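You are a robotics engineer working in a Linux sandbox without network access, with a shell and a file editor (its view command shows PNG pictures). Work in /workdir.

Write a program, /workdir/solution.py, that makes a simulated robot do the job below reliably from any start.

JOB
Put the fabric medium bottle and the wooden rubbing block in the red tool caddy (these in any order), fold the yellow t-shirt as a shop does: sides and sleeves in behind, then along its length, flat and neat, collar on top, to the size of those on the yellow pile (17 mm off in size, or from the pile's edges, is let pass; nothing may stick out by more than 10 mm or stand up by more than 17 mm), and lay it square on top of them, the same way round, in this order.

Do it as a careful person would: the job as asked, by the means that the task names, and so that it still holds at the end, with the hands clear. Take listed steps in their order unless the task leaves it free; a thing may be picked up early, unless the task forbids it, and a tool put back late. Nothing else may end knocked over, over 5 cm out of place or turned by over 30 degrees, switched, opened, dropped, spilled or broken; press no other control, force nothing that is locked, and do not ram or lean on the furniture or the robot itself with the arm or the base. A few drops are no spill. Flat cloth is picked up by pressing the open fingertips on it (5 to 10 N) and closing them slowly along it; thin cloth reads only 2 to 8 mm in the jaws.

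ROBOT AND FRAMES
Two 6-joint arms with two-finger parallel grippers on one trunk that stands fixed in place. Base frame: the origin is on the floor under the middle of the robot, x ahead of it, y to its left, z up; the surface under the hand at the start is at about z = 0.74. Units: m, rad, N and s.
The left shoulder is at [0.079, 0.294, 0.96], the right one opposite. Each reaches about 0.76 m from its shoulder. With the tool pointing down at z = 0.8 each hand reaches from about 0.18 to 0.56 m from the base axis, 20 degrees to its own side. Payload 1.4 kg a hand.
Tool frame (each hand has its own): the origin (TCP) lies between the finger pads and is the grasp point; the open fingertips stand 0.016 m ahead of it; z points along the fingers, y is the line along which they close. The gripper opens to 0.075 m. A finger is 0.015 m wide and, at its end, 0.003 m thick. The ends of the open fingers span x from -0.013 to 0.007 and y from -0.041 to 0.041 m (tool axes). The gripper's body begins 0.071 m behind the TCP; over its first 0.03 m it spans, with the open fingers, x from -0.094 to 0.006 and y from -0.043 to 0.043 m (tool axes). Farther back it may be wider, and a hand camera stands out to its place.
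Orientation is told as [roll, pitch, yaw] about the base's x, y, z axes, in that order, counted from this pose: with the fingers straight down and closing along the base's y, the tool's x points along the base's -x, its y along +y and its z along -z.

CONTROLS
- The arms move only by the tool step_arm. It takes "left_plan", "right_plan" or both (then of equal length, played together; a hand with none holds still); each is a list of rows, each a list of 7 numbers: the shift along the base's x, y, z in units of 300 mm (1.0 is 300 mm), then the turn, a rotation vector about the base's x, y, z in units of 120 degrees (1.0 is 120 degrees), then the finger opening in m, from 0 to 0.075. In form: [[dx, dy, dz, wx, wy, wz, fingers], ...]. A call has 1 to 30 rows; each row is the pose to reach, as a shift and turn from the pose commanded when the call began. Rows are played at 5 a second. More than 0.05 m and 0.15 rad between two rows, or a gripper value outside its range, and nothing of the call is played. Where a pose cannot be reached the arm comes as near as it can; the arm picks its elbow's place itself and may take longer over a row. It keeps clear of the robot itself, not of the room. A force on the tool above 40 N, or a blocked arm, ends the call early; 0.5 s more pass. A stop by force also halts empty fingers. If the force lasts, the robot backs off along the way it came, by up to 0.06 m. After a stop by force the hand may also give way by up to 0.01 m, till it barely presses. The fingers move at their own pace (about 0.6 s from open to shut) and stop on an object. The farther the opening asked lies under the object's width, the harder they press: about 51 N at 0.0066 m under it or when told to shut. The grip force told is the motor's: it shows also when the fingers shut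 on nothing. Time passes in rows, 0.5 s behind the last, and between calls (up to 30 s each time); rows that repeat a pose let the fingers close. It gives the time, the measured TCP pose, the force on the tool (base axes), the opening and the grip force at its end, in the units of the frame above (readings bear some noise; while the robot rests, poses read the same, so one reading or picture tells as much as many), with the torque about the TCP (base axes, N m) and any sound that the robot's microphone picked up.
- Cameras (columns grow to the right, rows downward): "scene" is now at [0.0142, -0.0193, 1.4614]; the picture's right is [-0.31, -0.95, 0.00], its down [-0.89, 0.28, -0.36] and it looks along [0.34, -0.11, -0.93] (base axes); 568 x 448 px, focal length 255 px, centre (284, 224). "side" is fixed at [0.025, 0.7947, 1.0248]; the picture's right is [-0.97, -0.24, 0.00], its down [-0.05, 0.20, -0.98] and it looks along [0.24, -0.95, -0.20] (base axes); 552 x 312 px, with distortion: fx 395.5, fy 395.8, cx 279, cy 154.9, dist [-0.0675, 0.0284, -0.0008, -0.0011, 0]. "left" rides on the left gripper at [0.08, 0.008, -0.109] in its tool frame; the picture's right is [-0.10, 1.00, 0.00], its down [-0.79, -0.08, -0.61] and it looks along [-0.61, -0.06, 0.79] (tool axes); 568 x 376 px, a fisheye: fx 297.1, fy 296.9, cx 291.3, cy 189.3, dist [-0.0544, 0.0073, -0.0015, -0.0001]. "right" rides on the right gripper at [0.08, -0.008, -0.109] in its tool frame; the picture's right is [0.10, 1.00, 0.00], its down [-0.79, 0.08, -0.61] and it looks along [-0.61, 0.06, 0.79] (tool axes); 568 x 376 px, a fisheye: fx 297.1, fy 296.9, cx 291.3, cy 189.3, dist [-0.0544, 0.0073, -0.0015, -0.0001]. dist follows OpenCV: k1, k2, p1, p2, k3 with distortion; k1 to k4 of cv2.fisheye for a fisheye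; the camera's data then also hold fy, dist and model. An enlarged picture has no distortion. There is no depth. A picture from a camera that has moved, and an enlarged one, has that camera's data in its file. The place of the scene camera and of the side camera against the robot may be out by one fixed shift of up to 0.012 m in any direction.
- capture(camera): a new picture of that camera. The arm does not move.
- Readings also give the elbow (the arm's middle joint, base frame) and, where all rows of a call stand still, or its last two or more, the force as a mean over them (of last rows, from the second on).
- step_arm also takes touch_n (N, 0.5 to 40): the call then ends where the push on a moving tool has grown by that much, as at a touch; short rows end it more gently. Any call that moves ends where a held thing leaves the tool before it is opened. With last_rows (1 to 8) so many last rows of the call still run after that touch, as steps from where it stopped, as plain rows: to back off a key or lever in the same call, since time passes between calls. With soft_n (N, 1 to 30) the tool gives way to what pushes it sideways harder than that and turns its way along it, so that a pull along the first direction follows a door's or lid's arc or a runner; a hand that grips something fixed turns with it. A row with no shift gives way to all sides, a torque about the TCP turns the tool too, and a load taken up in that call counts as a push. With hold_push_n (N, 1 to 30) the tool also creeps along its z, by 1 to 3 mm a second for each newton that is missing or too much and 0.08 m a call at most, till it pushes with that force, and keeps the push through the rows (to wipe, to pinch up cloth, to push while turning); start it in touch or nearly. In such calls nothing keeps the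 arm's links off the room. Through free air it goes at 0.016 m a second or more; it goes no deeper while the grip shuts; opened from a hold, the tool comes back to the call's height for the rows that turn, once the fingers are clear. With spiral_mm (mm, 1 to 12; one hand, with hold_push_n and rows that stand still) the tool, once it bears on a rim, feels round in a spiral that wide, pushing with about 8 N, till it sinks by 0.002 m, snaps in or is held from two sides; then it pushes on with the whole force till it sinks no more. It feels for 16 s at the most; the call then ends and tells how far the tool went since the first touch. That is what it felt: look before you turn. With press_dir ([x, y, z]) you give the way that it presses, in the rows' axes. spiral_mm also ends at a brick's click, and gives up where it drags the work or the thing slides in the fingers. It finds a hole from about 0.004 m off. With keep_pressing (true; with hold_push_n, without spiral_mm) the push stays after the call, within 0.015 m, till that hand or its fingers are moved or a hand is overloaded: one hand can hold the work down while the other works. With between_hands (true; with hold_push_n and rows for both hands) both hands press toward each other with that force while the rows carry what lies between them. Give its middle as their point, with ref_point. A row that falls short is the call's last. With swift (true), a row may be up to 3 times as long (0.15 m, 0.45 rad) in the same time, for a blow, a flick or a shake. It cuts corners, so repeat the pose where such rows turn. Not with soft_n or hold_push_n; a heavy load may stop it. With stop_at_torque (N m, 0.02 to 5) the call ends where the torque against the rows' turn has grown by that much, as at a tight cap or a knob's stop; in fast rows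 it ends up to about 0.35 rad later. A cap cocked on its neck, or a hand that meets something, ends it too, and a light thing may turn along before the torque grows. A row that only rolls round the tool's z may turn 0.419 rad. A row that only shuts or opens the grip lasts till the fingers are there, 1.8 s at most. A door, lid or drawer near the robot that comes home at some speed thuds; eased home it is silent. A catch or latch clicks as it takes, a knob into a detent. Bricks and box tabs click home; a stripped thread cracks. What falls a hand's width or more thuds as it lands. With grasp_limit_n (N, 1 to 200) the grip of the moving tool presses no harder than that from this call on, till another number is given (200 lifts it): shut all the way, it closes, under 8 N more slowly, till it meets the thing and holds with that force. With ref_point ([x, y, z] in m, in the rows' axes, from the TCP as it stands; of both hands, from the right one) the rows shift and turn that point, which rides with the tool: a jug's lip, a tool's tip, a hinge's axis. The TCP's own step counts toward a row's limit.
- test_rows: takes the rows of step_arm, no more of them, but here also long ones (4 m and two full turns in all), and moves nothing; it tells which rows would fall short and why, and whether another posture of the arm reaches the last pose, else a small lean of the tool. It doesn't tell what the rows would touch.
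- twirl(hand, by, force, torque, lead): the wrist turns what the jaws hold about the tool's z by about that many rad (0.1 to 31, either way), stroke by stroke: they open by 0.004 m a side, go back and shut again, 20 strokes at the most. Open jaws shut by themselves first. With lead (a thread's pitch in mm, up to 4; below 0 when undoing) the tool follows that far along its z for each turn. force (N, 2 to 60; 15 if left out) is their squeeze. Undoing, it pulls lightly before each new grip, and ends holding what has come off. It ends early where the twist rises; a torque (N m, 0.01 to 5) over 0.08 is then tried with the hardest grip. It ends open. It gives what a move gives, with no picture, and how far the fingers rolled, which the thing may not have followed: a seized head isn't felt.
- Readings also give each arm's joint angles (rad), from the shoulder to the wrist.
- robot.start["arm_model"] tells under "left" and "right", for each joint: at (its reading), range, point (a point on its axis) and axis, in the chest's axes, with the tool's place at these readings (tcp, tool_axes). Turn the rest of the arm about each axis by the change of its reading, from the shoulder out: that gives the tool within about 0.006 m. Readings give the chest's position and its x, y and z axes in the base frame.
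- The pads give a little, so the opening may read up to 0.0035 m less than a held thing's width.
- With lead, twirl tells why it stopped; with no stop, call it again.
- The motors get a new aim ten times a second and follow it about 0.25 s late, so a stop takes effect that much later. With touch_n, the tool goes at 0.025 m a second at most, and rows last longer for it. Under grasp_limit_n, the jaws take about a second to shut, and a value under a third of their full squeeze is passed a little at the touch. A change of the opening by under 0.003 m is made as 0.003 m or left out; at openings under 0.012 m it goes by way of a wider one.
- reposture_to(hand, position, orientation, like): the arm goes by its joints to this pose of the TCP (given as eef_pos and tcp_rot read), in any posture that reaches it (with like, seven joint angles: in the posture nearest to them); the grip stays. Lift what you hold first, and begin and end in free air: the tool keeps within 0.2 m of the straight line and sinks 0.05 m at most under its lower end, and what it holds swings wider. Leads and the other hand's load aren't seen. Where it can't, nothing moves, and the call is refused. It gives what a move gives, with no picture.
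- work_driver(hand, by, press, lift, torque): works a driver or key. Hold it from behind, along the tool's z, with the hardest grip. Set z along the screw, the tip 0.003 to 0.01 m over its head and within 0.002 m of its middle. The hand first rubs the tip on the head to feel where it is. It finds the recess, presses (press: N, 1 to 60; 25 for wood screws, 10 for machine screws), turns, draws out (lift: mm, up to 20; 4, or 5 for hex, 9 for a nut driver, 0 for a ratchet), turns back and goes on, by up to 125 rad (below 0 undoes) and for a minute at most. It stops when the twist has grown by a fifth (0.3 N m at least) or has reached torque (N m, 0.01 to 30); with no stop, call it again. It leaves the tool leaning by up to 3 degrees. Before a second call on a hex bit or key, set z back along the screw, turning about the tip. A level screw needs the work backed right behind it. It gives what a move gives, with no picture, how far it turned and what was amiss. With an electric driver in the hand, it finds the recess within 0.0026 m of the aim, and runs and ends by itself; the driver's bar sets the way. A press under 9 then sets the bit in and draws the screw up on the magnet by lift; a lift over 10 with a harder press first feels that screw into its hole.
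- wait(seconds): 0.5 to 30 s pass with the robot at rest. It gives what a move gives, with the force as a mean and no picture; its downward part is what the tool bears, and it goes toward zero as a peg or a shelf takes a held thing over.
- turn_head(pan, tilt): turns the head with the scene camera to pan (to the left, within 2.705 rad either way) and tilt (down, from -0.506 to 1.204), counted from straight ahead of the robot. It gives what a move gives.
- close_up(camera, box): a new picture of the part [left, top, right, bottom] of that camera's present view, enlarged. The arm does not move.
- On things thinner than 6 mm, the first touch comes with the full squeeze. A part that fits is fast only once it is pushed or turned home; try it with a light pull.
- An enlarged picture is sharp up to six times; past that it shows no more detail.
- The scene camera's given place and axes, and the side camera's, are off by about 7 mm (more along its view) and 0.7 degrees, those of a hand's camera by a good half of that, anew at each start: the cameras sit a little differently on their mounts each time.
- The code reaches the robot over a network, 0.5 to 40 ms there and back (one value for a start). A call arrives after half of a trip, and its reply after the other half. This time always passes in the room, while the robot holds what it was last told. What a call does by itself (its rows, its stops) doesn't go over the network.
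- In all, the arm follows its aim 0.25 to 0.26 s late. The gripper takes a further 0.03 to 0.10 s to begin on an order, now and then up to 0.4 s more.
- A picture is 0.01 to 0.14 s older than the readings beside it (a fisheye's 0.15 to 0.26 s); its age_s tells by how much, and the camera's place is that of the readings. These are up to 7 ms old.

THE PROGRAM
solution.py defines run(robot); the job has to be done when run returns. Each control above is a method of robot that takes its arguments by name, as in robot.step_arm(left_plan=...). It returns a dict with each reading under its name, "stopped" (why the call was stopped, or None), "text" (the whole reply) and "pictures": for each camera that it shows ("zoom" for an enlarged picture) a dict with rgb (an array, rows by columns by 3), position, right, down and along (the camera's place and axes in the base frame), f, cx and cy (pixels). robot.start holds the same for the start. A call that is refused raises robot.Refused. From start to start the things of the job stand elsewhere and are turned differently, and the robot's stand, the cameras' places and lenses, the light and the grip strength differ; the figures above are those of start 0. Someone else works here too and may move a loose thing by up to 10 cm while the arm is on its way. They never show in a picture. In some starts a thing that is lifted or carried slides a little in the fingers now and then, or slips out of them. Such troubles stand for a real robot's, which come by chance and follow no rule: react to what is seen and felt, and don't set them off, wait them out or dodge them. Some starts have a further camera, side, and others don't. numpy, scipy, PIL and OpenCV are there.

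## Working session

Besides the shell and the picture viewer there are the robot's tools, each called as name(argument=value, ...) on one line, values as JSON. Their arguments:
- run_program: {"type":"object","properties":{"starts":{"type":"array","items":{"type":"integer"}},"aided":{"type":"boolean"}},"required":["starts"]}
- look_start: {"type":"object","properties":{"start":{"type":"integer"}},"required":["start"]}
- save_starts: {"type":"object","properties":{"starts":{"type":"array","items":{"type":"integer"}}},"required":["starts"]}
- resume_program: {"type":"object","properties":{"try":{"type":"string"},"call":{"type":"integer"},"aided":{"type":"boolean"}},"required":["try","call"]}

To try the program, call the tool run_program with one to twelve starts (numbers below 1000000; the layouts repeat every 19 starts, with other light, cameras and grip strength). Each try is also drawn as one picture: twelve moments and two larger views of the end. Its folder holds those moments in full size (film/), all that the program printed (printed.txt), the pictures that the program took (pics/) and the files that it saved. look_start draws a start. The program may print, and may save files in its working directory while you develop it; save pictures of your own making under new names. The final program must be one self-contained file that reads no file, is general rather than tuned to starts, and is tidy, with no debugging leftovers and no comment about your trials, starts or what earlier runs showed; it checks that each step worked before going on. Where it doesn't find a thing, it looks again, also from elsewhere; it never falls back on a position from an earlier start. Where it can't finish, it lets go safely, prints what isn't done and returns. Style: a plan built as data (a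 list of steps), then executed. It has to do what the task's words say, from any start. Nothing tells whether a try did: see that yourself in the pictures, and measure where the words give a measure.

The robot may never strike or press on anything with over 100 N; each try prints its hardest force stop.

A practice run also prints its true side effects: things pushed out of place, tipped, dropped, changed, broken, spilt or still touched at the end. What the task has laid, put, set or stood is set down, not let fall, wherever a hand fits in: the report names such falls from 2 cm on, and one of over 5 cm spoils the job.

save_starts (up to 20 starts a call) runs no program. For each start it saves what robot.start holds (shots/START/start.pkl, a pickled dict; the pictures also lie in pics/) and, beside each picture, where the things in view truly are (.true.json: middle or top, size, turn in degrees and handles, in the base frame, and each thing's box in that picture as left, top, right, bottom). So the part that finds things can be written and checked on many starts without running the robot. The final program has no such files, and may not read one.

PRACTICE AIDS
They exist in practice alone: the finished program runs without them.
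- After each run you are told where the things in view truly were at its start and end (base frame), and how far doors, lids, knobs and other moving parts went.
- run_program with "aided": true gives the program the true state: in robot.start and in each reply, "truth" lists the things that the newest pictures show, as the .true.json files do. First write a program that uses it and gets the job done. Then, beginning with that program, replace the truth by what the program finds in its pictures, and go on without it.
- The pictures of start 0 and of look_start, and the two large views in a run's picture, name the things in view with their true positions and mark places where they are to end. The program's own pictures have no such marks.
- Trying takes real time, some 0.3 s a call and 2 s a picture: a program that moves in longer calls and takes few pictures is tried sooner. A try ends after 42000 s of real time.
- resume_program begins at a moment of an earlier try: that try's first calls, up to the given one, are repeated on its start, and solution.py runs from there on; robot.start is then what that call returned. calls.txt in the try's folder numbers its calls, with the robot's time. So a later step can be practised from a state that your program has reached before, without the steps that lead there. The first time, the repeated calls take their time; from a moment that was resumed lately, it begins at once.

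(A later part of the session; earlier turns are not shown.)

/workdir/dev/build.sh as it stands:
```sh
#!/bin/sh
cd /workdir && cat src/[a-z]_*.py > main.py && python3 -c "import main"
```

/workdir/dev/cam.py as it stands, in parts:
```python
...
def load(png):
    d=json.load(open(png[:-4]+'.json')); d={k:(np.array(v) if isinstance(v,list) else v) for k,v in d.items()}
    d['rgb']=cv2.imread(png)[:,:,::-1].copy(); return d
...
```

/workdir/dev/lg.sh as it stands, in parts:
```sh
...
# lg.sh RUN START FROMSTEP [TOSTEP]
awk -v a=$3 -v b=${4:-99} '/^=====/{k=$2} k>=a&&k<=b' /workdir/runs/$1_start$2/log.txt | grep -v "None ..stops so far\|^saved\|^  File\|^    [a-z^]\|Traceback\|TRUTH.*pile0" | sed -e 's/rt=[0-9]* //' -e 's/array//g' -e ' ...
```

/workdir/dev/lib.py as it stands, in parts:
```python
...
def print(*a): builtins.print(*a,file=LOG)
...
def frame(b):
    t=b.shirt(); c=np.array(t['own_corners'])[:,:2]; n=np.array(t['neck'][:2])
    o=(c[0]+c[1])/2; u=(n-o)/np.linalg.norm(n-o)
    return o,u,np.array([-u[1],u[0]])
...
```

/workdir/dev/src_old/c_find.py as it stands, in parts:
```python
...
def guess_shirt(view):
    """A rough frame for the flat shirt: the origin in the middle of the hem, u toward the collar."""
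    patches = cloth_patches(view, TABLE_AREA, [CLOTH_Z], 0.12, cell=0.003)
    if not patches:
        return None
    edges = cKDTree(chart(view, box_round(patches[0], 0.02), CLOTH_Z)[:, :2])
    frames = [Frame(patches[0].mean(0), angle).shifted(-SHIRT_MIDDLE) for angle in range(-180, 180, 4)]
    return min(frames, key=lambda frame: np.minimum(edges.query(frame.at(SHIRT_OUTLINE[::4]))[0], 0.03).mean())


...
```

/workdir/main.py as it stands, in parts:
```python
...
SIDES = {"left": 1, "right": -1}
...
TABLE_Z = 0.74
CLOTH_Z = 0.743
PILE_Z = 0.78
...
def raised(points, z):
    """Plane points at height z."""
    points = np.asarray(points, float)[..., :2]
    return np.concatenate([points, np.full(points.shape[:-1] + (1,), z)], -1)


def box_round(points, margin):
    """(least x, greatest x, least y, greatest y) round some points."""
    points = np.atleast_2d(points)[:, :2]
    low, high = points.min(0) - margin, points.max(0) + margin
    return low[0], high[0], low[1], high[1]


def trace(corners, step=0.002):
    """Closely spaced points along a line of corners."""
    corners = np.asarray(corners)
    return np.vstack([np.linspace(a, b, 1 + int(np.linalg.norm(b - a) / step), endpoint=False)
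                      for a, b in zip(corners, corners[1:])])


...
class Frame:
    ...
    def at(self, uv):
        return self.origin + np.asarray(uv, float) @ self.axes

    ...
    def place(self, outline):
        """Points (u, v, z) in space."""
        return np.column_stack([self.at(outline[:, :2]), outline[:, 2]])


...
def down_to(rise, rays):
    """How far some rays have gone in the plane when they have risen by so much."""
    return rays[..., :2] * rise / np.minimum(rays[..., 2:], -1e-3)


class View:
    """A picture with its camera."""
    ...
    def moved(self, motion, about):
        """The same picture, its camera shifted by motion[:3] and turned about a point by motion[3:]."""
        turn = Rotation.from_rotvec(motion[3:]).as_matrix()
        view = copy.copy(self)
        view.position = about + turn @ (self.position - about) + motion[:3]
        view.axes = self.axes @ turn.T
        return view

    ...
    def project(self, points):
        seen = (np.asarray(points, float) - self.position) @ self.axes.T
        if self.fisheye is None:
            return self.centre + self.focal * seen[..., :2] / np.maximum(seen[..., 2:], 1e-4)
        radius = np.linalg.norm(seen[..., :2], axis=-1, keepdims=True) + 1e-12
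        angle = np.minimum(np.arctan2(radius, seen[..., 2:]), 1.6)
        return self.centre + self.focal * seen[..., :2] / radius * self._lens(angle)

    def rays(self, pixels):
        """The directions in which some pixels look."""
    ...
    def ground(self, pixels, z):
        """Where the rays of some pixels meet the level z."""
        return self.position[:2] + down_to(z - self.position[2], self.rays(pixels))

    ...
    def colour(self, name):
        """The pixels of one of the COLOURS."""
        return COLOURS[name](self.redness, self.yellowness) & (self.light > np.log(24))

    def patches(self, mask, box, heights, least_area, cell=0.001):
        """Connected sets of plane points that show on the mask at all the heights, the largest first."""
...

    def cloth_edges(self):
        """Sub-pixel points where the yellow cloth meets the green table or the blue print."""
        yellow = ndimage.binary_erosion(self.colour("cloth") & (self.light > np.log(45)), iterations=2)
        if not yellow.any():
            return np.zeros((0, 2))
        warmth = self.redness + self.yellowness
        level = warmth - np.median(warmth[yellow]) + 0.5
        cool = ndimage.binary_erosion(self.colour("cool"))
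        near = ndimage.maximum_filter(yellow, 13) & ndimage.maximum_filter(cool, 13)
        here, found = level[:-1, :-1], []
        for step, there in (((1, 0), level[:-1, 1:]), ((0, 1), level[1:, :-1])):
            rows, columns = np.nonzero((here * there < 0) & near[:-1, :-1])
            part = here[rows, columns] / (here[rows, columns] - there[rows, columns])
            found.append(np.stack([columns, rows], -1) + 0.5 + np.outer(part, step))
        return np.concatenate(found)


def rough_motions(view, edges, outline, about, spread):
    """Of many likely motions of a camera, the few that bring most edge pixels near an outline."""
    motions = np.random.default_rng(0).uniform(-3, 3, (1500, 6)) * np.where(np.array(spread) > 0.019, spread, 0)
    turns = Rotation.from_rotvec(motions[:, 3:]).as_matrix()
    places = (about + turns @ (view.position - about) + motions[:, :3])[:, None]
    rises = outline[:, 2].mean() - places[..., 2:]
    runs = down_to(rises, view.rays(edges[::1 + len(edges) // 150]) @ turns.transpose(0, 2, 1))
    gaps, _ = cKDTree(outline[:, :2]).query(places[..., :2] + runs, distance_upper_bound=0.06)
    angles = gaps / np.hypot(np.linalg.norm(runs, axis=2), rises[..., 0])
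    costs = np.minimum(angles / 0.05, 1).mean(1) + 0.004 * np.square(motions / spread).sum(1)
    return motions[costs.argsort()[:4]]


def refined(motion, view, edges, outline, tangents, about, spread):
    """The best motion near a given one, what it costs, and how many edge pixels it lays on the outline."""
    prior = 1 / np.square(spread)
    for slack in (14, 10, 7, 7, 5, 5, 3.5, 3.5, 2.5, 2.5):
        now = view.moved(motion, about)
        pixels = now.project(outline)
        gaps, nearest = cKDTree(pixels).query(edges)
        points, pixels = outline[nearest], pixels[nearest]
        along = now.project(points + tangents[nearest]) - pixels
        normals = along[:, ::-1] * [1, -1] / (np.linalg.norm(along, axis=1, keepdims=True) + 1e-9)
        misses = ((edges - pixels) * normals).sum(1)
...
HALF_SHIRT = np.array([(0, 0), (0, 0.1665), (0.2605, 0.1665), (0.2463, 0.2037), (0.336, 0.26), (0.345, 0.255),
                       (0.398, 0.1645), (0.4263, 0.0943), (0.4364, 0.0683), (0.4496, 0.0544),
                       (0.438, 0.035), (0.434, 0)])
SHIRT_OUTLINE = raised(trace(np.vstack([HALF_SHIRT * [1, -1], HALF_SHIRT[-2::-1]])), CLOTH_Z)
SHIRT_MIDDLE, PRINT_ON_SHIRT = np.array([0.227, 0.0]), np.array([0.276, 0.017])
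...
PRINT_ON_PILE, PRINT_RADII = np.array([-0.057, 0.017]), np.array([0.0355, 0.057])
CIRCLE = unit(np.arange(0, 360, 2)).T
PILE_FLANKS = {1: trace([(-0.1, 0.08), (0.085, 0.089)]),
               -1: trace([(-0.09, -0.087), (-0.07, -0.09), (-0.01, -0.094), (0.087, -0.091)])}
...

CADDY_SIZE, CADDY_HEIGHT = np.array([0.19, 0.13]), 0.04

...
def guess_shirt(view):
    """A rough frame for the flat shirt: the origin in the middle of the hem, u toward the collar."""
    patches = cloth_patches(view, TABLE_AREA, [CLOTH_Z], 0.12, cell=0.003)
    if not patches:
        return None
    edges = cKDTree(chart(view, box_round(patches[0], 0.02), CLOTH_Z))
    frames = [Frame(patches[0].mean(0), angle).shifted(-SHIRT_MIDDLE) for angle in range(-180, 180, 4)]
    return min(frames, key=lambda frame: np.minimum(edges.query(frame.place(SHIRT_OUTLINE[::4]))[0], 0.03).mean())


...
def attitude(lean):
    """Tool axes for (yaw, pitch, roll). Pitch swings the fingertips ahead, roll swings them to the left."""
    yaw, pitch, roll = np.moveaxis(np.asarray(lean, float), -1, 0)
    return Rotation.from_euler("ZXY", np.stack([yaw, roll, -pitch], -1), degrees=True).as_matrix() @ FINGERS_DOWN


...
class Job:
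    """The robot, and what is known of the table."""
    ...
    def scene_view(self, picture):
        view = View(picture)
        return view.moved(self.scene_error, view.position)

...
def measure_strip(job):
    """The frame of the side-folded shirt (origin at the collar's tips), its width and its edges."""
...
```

View /workdir/dev/t.png

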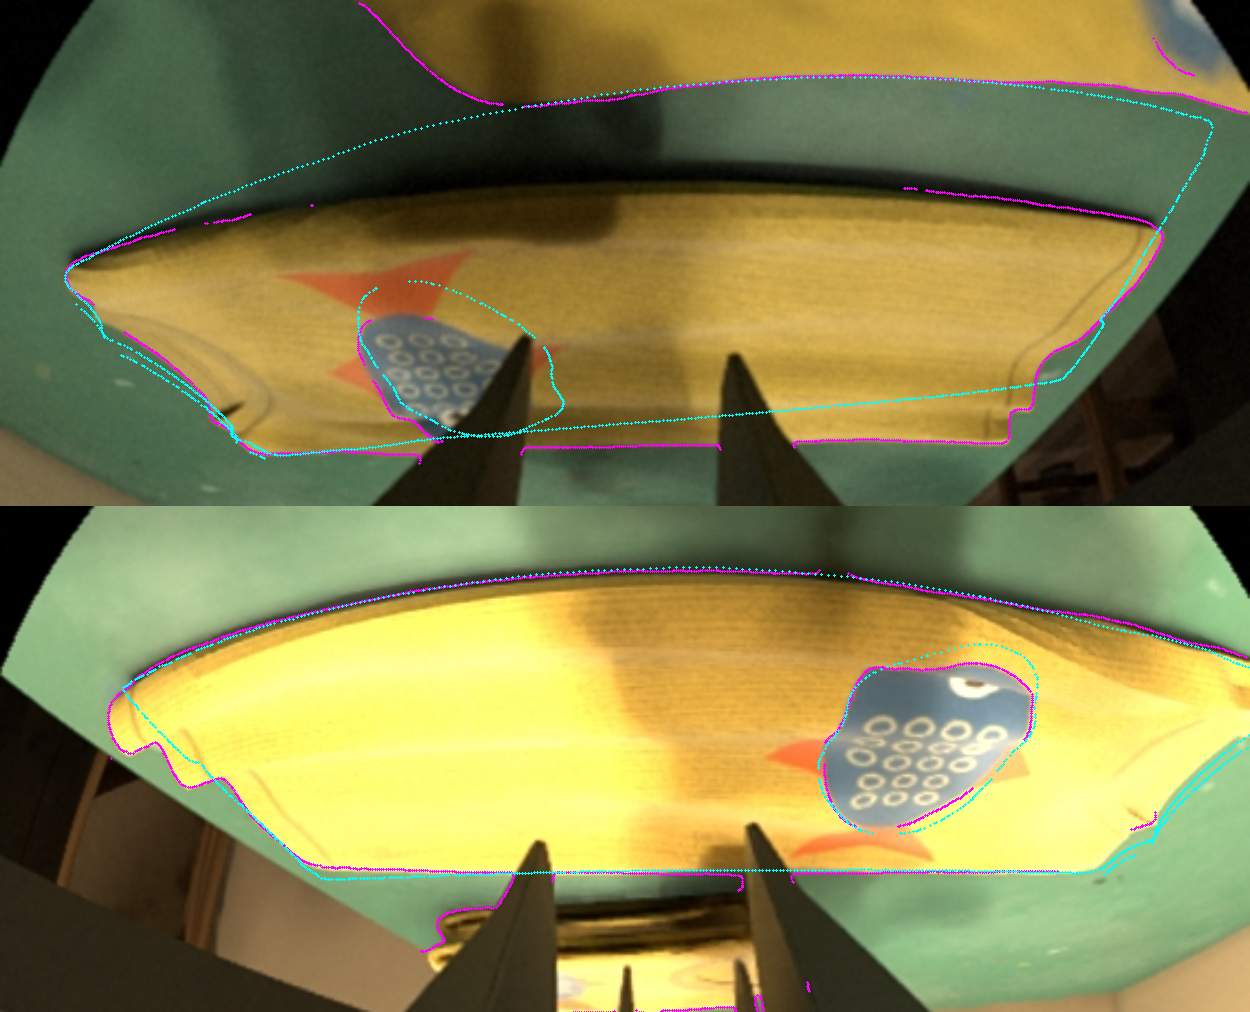

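```bash
cd /workdir; cp -r src dev/src_021; cp main.py dev/main_021.py; python3 - <<'EOF'
import re
def sub(f,a,b,n=1):
    s=open(f).read(); assert s.count(a)>=1,(f,a); s=s.replace(a,b) if n==0 else s.replace(a,b,n); open(f,'w').write(s)
A,B,C,D,E,F=[f'src/{n}.py' for n in 'a_head b_view c_find d_arms e_job f_fold'.split()]
sub(A,'''def trace(corners, step=0.002):
    """Closely spaced points along a line of corners."""
    corners = np.asarray(corners)
    return np.vstack([np.linspace(a, b, 1 + int(np.linalg.norm(b - a) / step), endpoint=False)
                      for a, b in zip(corners, corners[1:])])
''','''def normed(vectors):
    return vectors / (np.linalg.norm(vectors, axis=-1, keepdims=True) + 1e-12)


def trace(corners, z, step=0.002):
    """An outline along some corners, with the cloth on its left: rows of x, y, z and the way into the cloth."""
    corners = np.asarray(corners)
    points = np.vstack([np.linspace(a, b, 1 + int(np.linalg.norm(b - a) / step), endpoint=False)
                        for a, b in zip(corners, corners[1:])])
    return np.hstack([raised(points, z), normed(np.gradient(points, axis=0))[:, ::-1] * [-1, 1]])
''')
sub(A,'''        """Points (u, v, z) in space."""
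        return np.column_stack([self.at(outline[:, :2]), outline[:, 2]])''','''        """An outline given in this frame, in the base frame."""
        return np.column_stack([self.at(outline[:, :2]), outline[:, 2], outline[:, 3:] @ self.axes])''')
s=open(B).read()
i=s.index('    def cloth_edges(self):')
s=s[:i]+'''    def cloth_edges(self):
        """Where the yellow cloth meets the green table or the blue print: rows of a pixel and the way into the cloth."""
        yellow = ndimage.binary_erosion(self.colour("cloth") & (self.light > np.log(45)), iterations=2)
        if not yellow.any():
            return np.zeros((0, 4))
        warmth = self.redness + self.yellowness
        level = warmth - np.median(warmth[yellow]) + 0.5
        cool = ndimage.binary_erosion(self.colour("cool"))
        near = ndimage.maximum_filter(yellow, 13) & ndimage.maximum_filter(cool, 33)
        inward = normed(np.stack(np.gradient(cv2.GaussianBlur(level, (0, 0), 1.5))[::-1], -1))
        here, found = level[:-1, :-1], []
        for step, there in (((1, 0), level[:-1, 1:]), ((0, 1), level[1:, :-1])):
            rows, columns = np.nonzero((here * there < 0) & near[:-1, :-1])
            part = here[rows, columns] / (here[rows, columns] - there[rows, columns])
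            found.append(np.hstack([np.stack([columns, rows], -1) + 0.5 + np.outer(part, step), inward[rows, columns]]))
        return np.concatenate(found)

    def outline(self, edges, z):
        """Edges of the picture as an outline at height z."""
        points = self.ground(edges[:, :2], z)
        along = self.ground(edges[:, :2] + edges[:, :1:-1] * [-1, 1], z) - points
        return np.hstack([raised(points, z), normed(along)[:, ::-1] * [-1, 1]])

    def fingertip(self, guess, reach=36):
        """The pixel at the top of the dark finger that stands up near a guess."""
        left, top = (guess - reach).astype(int)
        light = np.exp(self.light[top:top + 3 * reach, left:left + 2 * reach])
        dark = np.percentile(light, 6)
        labels, _ = ndimage.label(light < dark + 0.45 * (np.percentile(light[:reach // 2], 25) - dark))
        rows, columns = np.nonzero(labels == np.bincount(labels[-1], minlength=2)[1:].argmax() + 1)
        return np.array([left + columns[rows < rows.min() + 3].mean(), top + rows.min()]) + 0.5 if len(rows) else guess


def camera_shift(view, fingertips):
    """How far a hand's camera sits from its given place, to judge by its two fingertips; None if they are unclear."""
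    expected = view.project(fingertips)
    misses = (np.array([view.fingertip(pixel) for pixel in expected]) - expected).ravel()
    slopes = np.stack([(view.project(fingertips - nudge) - expected).ravel() / 0.001 for nudge in np.eye(3) * 0.001], 1)
    shift = np.linalg.solve(slopes.T @ slopes + np.eye(3) / 0.005 ** 2, slopes.T @ misses)
    return shift if np.abs(misses - slopes @ shift).max() < 2 and np.linalg.norm(shift) < 0.025 else None


def rough_motions(view, edges, outline, about, spread):
    """Of many likely motions of a camera, the few that bring most edge pixels near an outline."""
    motions = np.random.default_rng(0).uniform(-3, 3, (1500, 6)) * np.where(np.array(spread) > 0.019, spread, 0)
    turns = Rotation.from_rotvec(motions[:, 3:]).as_matrix()
    places = (about + turns @ (view.position - about) + motions[:, :3])[:, None]
    rises, edges = outline[:, 2].mean() - places[..., 2:], edges[::1 + len(edges) // 150]
    runs = down_to(rises, view.rays(edges[:, :2]) @ turns.transpose(0, 2, 1))
    inward = np.broadcast_to(view.outline(edges, CLOTH_Z)[:, 3:], runs.shape)
    gaps, _ = cKDTree(outline[:, [0, 1, 3, 4]] * [1, 1, 0.01, 0.01]).query(
        np.dstack([places[..., :2] + runs, 0.01 * inward]), distance_upper_bound=0.06)
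    angles = gaps / np.hypot(np.linalg.norm(runs, axis=2), rises[..., 0])
    costs = np.minimum(angles / 0.05, 1).mean(1) + 0.004 * np.square(motions / spread).sum(1)
    return motions[costs.argsort()[:4]]


def refined(motion, view, edges, outline, about, spread):
    """The best motion near a given one, what it costs, and how many edge pixels it lays on the outline."""
    prior, onward = 1 / np.square(spread), raised(outline[:, :2:-1] * [0.001, -0.001], 0.0)
    for slack in (14, 10, 7, 7, 5, 5, 3.5, 3.5, 2.5, 2.5):
        now = view.moved(motion, about)
        pixels = now.project(outline[:, :3])
        normals = normed(now.project(outline[:, :3] + onward) - pixels)[:, ::-1] * [1, -1]
        gaps, nearest = cKDTree(np.hstack([pixels, 10 * normals])).query(edges * [1, 1, 10, 10])
        points, pixels, normals = outline[nearest, :3], pixels[nearest], normals[nearest]
        misses = ((edges[:, :2] - pixels) * normals).sum(1)
        gaps = np.maximum(abs(misses), gaps - 4)
        slopes = np.stack([((view.moved(motion + nudge, about).project(points) - pixels) * normals).sum(1) / 1e-4
                           for nudge in np.eye(6) * 1e-4], 1)
        weights = (np.hypot(3.0, 0.008 * slopes[:, 2]) * (1 + (gaps / slack) ** 2)) ** -2
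        motion = motion + np.linalg.solve(slopes.T @ (slopes * weights[:, None]) + np.diag(prior),
                                          slopes.T @ (weights * misses) - prior * motion)
    return motion, np.minimum(gaps / 5, 1).sum() + 2 * prior @ motion ** 2, 2 * int((gaps < 2.5).sum())


def register(view, outline, about, spread):
    """The motion of a camera that lays an outline on the cloth edges that it shows.

    spread says how far the camera may be off, for each of the six parts of the motion. Also
    returns the number of edge pixels that then lie on the outline.
    """
    edges = view.cloth_edges()[::2]
    if len(edges) < 20:
        return np.zeros(6), 0
    motion, _, matched = min((refined(start, view, edges, outline, about, spread)
                              for start in (np.zeros(6), *rough_motions(view, edges, outline, about, spread))),
                             key=lambda result: result[1])
    return motion, matched


def chart(view, box, z):
    """The cloth edges that a view shows inside a box, as an outline at height z."""
    outline = view.outline(view.cloth_edges(), z)
    outline = outline[(outline[:, :2] > box[::2]).all(1) & (outline[:, :2] < box[1::2]).all(1)]
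    return outline[np.unique(np.round(outline[:, :2] / 0.0015), axis=0, return_index=True)[1]]
'''
open(B,'w').write(s)
sub(C,"SHIRT_OUTLINE = raised(trace(np.vstack([HALF_SHIRT * [1, -1], HALF_SHIRT[-2::-1]])), CLOTH_Z)","SHIRT_OUTLINE = trace(np.vstack([HALF_SHIRT * [1, -1], HALF_SHIRT[-2::-1]]), CLOTH_Z)")
s=open(C).read(); i=s.index("PILE_FLANKS = {"); j=s.index("CADDY_SIZE, CADDY_HEIGHT")
s=s[:i]+'''PILE_FLANKS = {1: [(0.085, 0.089), (-0.1, 0.08)], -1: [(-0.09, -0.087), (-0.07, -0.09), (-0.01, -0.094), (0.087, -0.091)]}
PILE_COLLAR = [(0.087, -0.091), (0.0914, -0.085), (0.099, -0.058), (0.109, -0.044), (0.102, -0.025),
               (0.0974, 0.002), (0.102, 0.035), (0.1095, 0.053), (0.103, 0.06)]
PILE_FOLD = [(-0.103, 0.08), (-0.109, 0.04), (-0.112, 0), (-0.109, -0.05), (-0.1, -0.082)]
PILE_TOP = np.vstack([trace(PILE_COLLAR, PILE_Z - 0.009), trace(PRINT_ON_PILE + CIRCLE[::-1] * PRINT_RADII, PILE_Z - 0.002, 1)])
# The pile's outline for the scene camera, and for a camera low on its left (1) or right (-1).
PILE_OUTLINE = np.vstack([PILE_TOP, trace(PILE_FLANKS[-1], PILE_Z - 0.009)])
PILE_FROM = {side: np.vstack([PILE_TOP, trace(PILE_FOLD, PILE_Z - 0.007), trace(PILE_FLANKS[-side], PILE_Z - 0.003),
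                              trace(PILE_FLANKS[side], TABLE_Z + 0.006)]) for side in (1, -1)}

'''+s[j:]
s=s.replace("cKDTree(chart(view, box_round(patches[0], 0.02), CLOTH_Z))","cKDTree(chart(view, box_round(patches[0], 0.02), CLOTH_Z)[:, :2])").replace("edges.query(frame.place(SHIRT_OUTLINE[::4]))","edges.query(frame.at(SHIRT_OUTLINE[::4, :2]))")
open(C,'w').write(s)
EOF
sh dev/build.sh; cat > dev/an32.py <<'EOF'
import sys,glob,pickle,os; sys.path[:0]=['/workdir/dev','/workdir']
from cam import load
import main as M
from main import *
np.set_printoptions(precision=3,suppress=True,linewidth=200)
R='runs/021_start10/'
d=pickle.load(open(R+'state6.pkl','rb')); job=Job.__new__(Job); job.__dict__.update(d)
job.look=lambda box: job.scene_view(load(R+'pics/211_zoom.png'))
strip,w,outline=measure_strip(job); print(strip,w,len(outline),job.arms.offset)
ims=[]
for f,h,tip,lean in(('220_right','right',(.4288,-.1405,.809),(77,32,1)),('218_left','left',(.4416,-.0364,.8087),(-97,36,-1)),('224_right','right',(.4372,-.1403,.812),(77,32,0)),('223_left','left',(.4471,-.0432,.8096),(-98,36,0))):
    p=load(R+f'pics/{f}.png'); v=View(p); v.position=v.position+job.arms.offset[h]+attitude(lean)@{'left':[-.0011,-.0021,.001],'right':[.0027,.0029,.0008]}[h]; tip=np.array(tip)
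    for o in (np.vstack([outline,job.pile.place(PILE_FROM[SIDES[h]])]),outline):
        m,n=register(v,o,tip,[0.008, 0.008, 0.006, 0.04, 0.04, 0.04]); print(f,m,n)
    im=cv2.resize(p['rgb'][:230],None,fx=1.8,fy=1.8)
    for q in v.cloth_edges(): cv2.circle(im,tuple((q[:2]*1.8).astype(int)),1,(255,0,255),-1)
    for q in v.moved(m,tip).project(outline[:,:3]): cv2.circle(im,tuple((q*1.8).astype(int)),1,(0,255,255),-1)
    ims.append(im)
cv2.imwrite('dev/t.png',np.vstack(ims[:2])[...,::-1])
EOF
python3 dev/an32.py
```

```text
Frame(origin=array([ 0.677, -0.123]), angle=np.float64(-7.5958342562516314)) 0.17586923996406964 998 {'left': array([ 0.011,  0.007, -0.003]), 'right': array([-0.002,  0.016,  0.003])}
220_right [-0.004 -0.024 -0.006 -0.097  0.05  -0.025] 800
220_right [-0.004 -0.025 -0.005 -0.098  0.049 -0.027] 792
218_left [-0.011  0.002  0.002  0.031  0.036  0.029] 988
218_left [-0.01   0.001  0.004  0.08   0.043  0.024] 1000
224_right [-0.004 -0.025 -0.006 -0.094  0.05  -0.021] 812
224_right [-0.004 -0.025 -0.006 -0.097  0.05  -0.023] 824
223_left [-0.007  0.001  0.004  0.028  0.024  0.028] 1144
223_left [-0.008  0.001  0.007  0.08   0.02   0.032] 1192
```

View /workdir/dev/t.png

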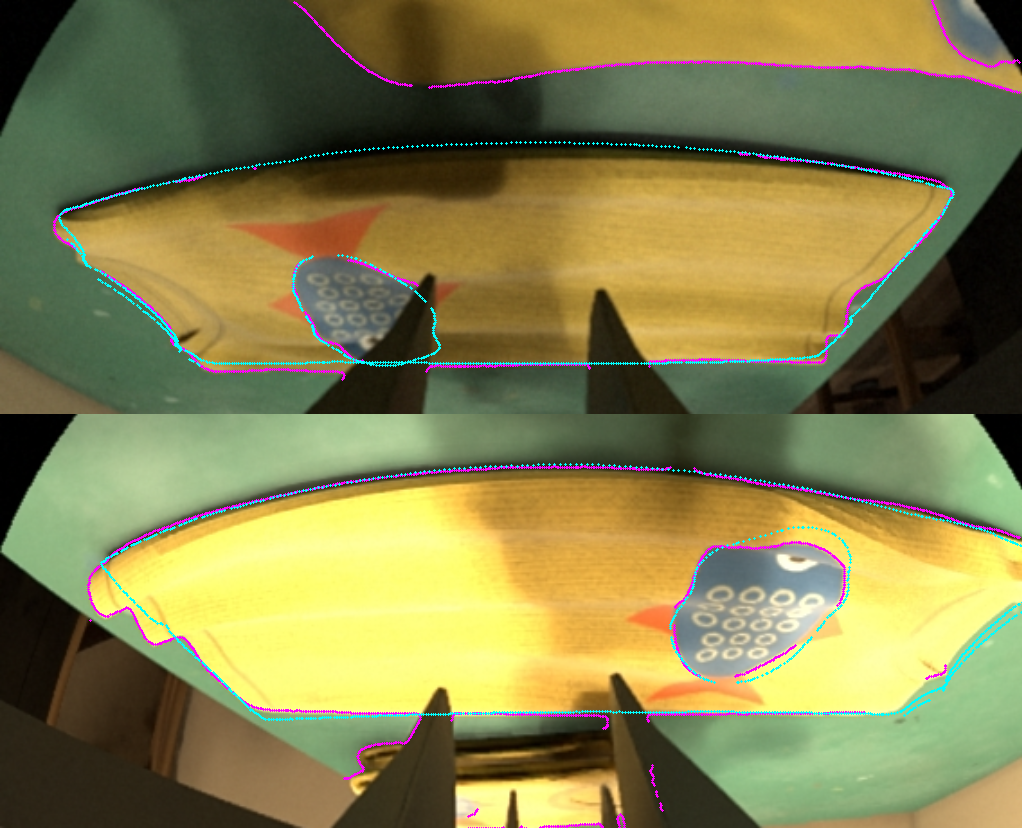

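```bash
cd /workdir; cat > dev/an33.py <<'EOF'
exec(open('dev/an32.py').read().split("ims=[]")[0])
ims=[]; print(job.pile)
for f,h,tip,lean in(('215_right','right',(.2578,-.3789,.8434),(72,33,4)),('214_left','left',(.2558,-.2601,.8411),(-98,37,0))):
    p=load(R+f'pics/{f}.png'); v=View(p); v.position=v.position+job.arms.offset[h]+attitude(lean)@{'left':[-.0011,-.0021,.001],'right':[.0027,.0029,.0008]}[h]; tip=np.array(tip)
    for o in (outline,job.pile.place(PILE_FROM[SIDES[h]]),np.vstack([outline,job.pile.place(PILE_FROM[SIDES[h]])])):
        m,n=register(v,o,tip,[0.008, 0.008, 0.006, 0.04, 0.04, 0.04]); print(f,m,n)
    im=cv2.resize(p['rgb'][:260],None,fx=1.8,fy=1.8)
    for q in v.cloth_edges(): cv2.circle(im,tuple((q[:2]*1.8).astype(int)),1,(255,0,255),-1)
    for q in v.moved(m,tip).project(o[:,:3]): cv2.circle(im,tuple((q*1.8).astype(int)),1,(0,255,255),-1)
    ims.append(im)
cv2.imwrite('dev/t.png',np.vstack(ims[:2])[...,::-1])
EOF
python3 dev/an33.py; grep -B1 -A1 "register\|^offsets" runs/021_start10/log.txt | grep -v "capture\|^--\|TRUTH\|close_up\|see_pile" | sed -e 's/array//g' -e 's/  */ /g' -e 's/rt=[0-9]* //' | grep "R p=\|register\|offsets" | cut -c1-130 | sed -n 18,50p
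```

```text
Frame(origin=array([ 0.677, -0.123]), angle=np.float64(-7.5958342562516314)) 0.17586923996406964 998 {'left': array([ 0.011,  0.007, -0.003]), 'right': array([-0.002,  0.016,  0.003])}
Frame(origin=array([ 0.359, -0.322]), angle=np.float64(-0.32121596890641224))
215_right [-0.005  0.001  0.006 -0.024  0.057 -0.01 ] 318
215_right [ 0.002 -0.001 -0.004 -0.01   0.04   0.011] 376
215_right [ 0.002 -0.003 -0.004 -0.006  0.047  0.014] 640
214_left [ 0.  0. -0.  0.  0.  0.] 0
214_left [-0.003  0.008 -0.003  0.043  0.06  -0.012] 462
214_left [-0.003  0.008 -0.003  0.043  0.06  -0.012] 462
offsets {'left': ([ 0.0114, 0.0071, -0.0034]), 'right': ([-0.008 , -0.0017, -0.0061])}
 > register (([ 0.0071, -0.0257, 0. , -0. , -0. , 0.0369]), 558)
#104 t=110.5 move<home_in n=15 R p=[ 0.5963 -0.0879 0.8077] e=[-3 -2 -2] lean=[-2 30 0] F=[-11.2, -4.1, 0.4] w=0.045 g=0.1
 > register (([-0.0005, -0.0054, -0.002 , -0.0584, 0.0486, -0.021 ]), 734)
#107 t=112.1 move<home_in n=2 R p=[ 0.6007 -0.0867 0.8106] e=[-2 -2 -2] lean=[-3 31 3] F=[-11.4, -5.4, 0.7] w=0.045 g=0.1
 > register (([ 0.0005, -0.0034, -0.0008, -0.0629, 0.0488, -0.0223]), 728)
#110 t=113.4 move<home_in n=2 R p=[ 0.598 -0.0849 0.8109] e=[-4 -1 -1] lean=[-2 31 2] F=[0.8, -0.5, 2.0] w=0.045 g=0.0
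 > register (([ 0.0001, 0.0095, 0.0048, -0.0393, 0.0459, 0.0079]), 704)
#112 t=115.0 pinch<take_shoulder n=3 R p=[ 0.5985 -0.088 0.76 ] e=[-5 -3 -1] lean=[-3 28 2] F=[-1.1, 0.4, 3.2] w=0.045 g=0.0
#116 t=120.5 grip<pinch n=1 R p=[ 0.6052 -0.0846 0.7483] e=[1 0 6] lean=[-2 29 3] F=[-4.9, -2.2, 7.8] w=0.0042 g=57.4
offsets {'left': ([ 0.0114, 0.0071, -0.0034]), 'right': ([-0.0079, -0.001 , -0.0046])}
offsets {'left': ([ 0.0114, 0.0071, -0.0034]), 'right': ([-0.0079, -0.001 , -0.0046])}
 > register (([ 0.0202, 0.0122, -0. , 0. , -0. , -0.0412]), 554)
 > register (([0.0072, 0.0165, 0.0043, 0.0279, 0.033 , 0.0156]), 456)
#136 t=148.8 move<push_pile n=4 R p=[ 0.3601 -0.6549 0.8084] e=[0 4 3] lean=[-96 15 0] F=[-1.2, 2.4, 2.2] w=0.075 g=0.0
 > register (([ 0.0188, 0.0114, -0. , 0. , -0. , -0.0388]), 542)
 > register (([-0.0005, 0.0015, -0.0004, 0.0064, 0.0279, 0.0186]), 396)
#154 t=168.5 move<push_pile n=3 R p=[ 0.357 -0.6512 0.8058] e=[-2 2 1] lean=[-96 14 0] F=[-5.7, 6.7, 0.3] w=0.075 g=0.0
 > register (([ 0.0173, 0.0109, -0. , 0. , -0. , -0.037 ]), 544)
 > register (([-0.0005, -0.0008, 0.0035, -0.006 , 0.0168, 0.0277]), 378)
#171 t=188.2 move<push_pile n=3 R p=[ 0.3549 -0.6352 0.8071] e=[-1 1 2] lean=[-95 8 -1] F=[-4.4, 7.0, 0.1] w=0.075 g=0.1
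 > register (([ 0.0092, 0.0088, 0. , -0. , -0. , -0.034 ]), 668)
offsets {'left': ([ 0.0114, 0.0071, -0.0034]), 'right': ([-0.0017, 0.0163, 0.0028])}
 > register (([-0.0052, 0.0076, -0.0042, 0.0487, 0.0499, -0.0103]), 408)
 > register (([-0.0019, 0.0083, -0.0072, -0.0341, 0.0283, 0.0075]), 350)
 > register (([-0.012 , -0. , 0.0037, 0.0807, 0.0429, 0.0257]), 1000)
 > register (([ 0.0011, 0.0014, -0.0064, -0.0984, 0.0914, -0.139 ]), 534)
 > register (([0.0013, 0.001 , 0.0026, 0.0798, 0.0188, 0.0343]), 1220)
 > register (([-0.0116, 0.0061, -0.0063, -0.0955, 0.0583, -0.1726]), 590)
 > register (([-0.0033, 0.0026, -0.0024, 0.0926, 0.0314, 0.035 ]), 1154)
 > register (([-0.0035, -0.0008, 0.0021, -0.1171, 0.0491, -0.1743]), 604)
offsets {'left': ([ 0.0062, 0.0147, -0.0076]), 'right': ([-0.0036, 0.0246, -0.0045])}
```

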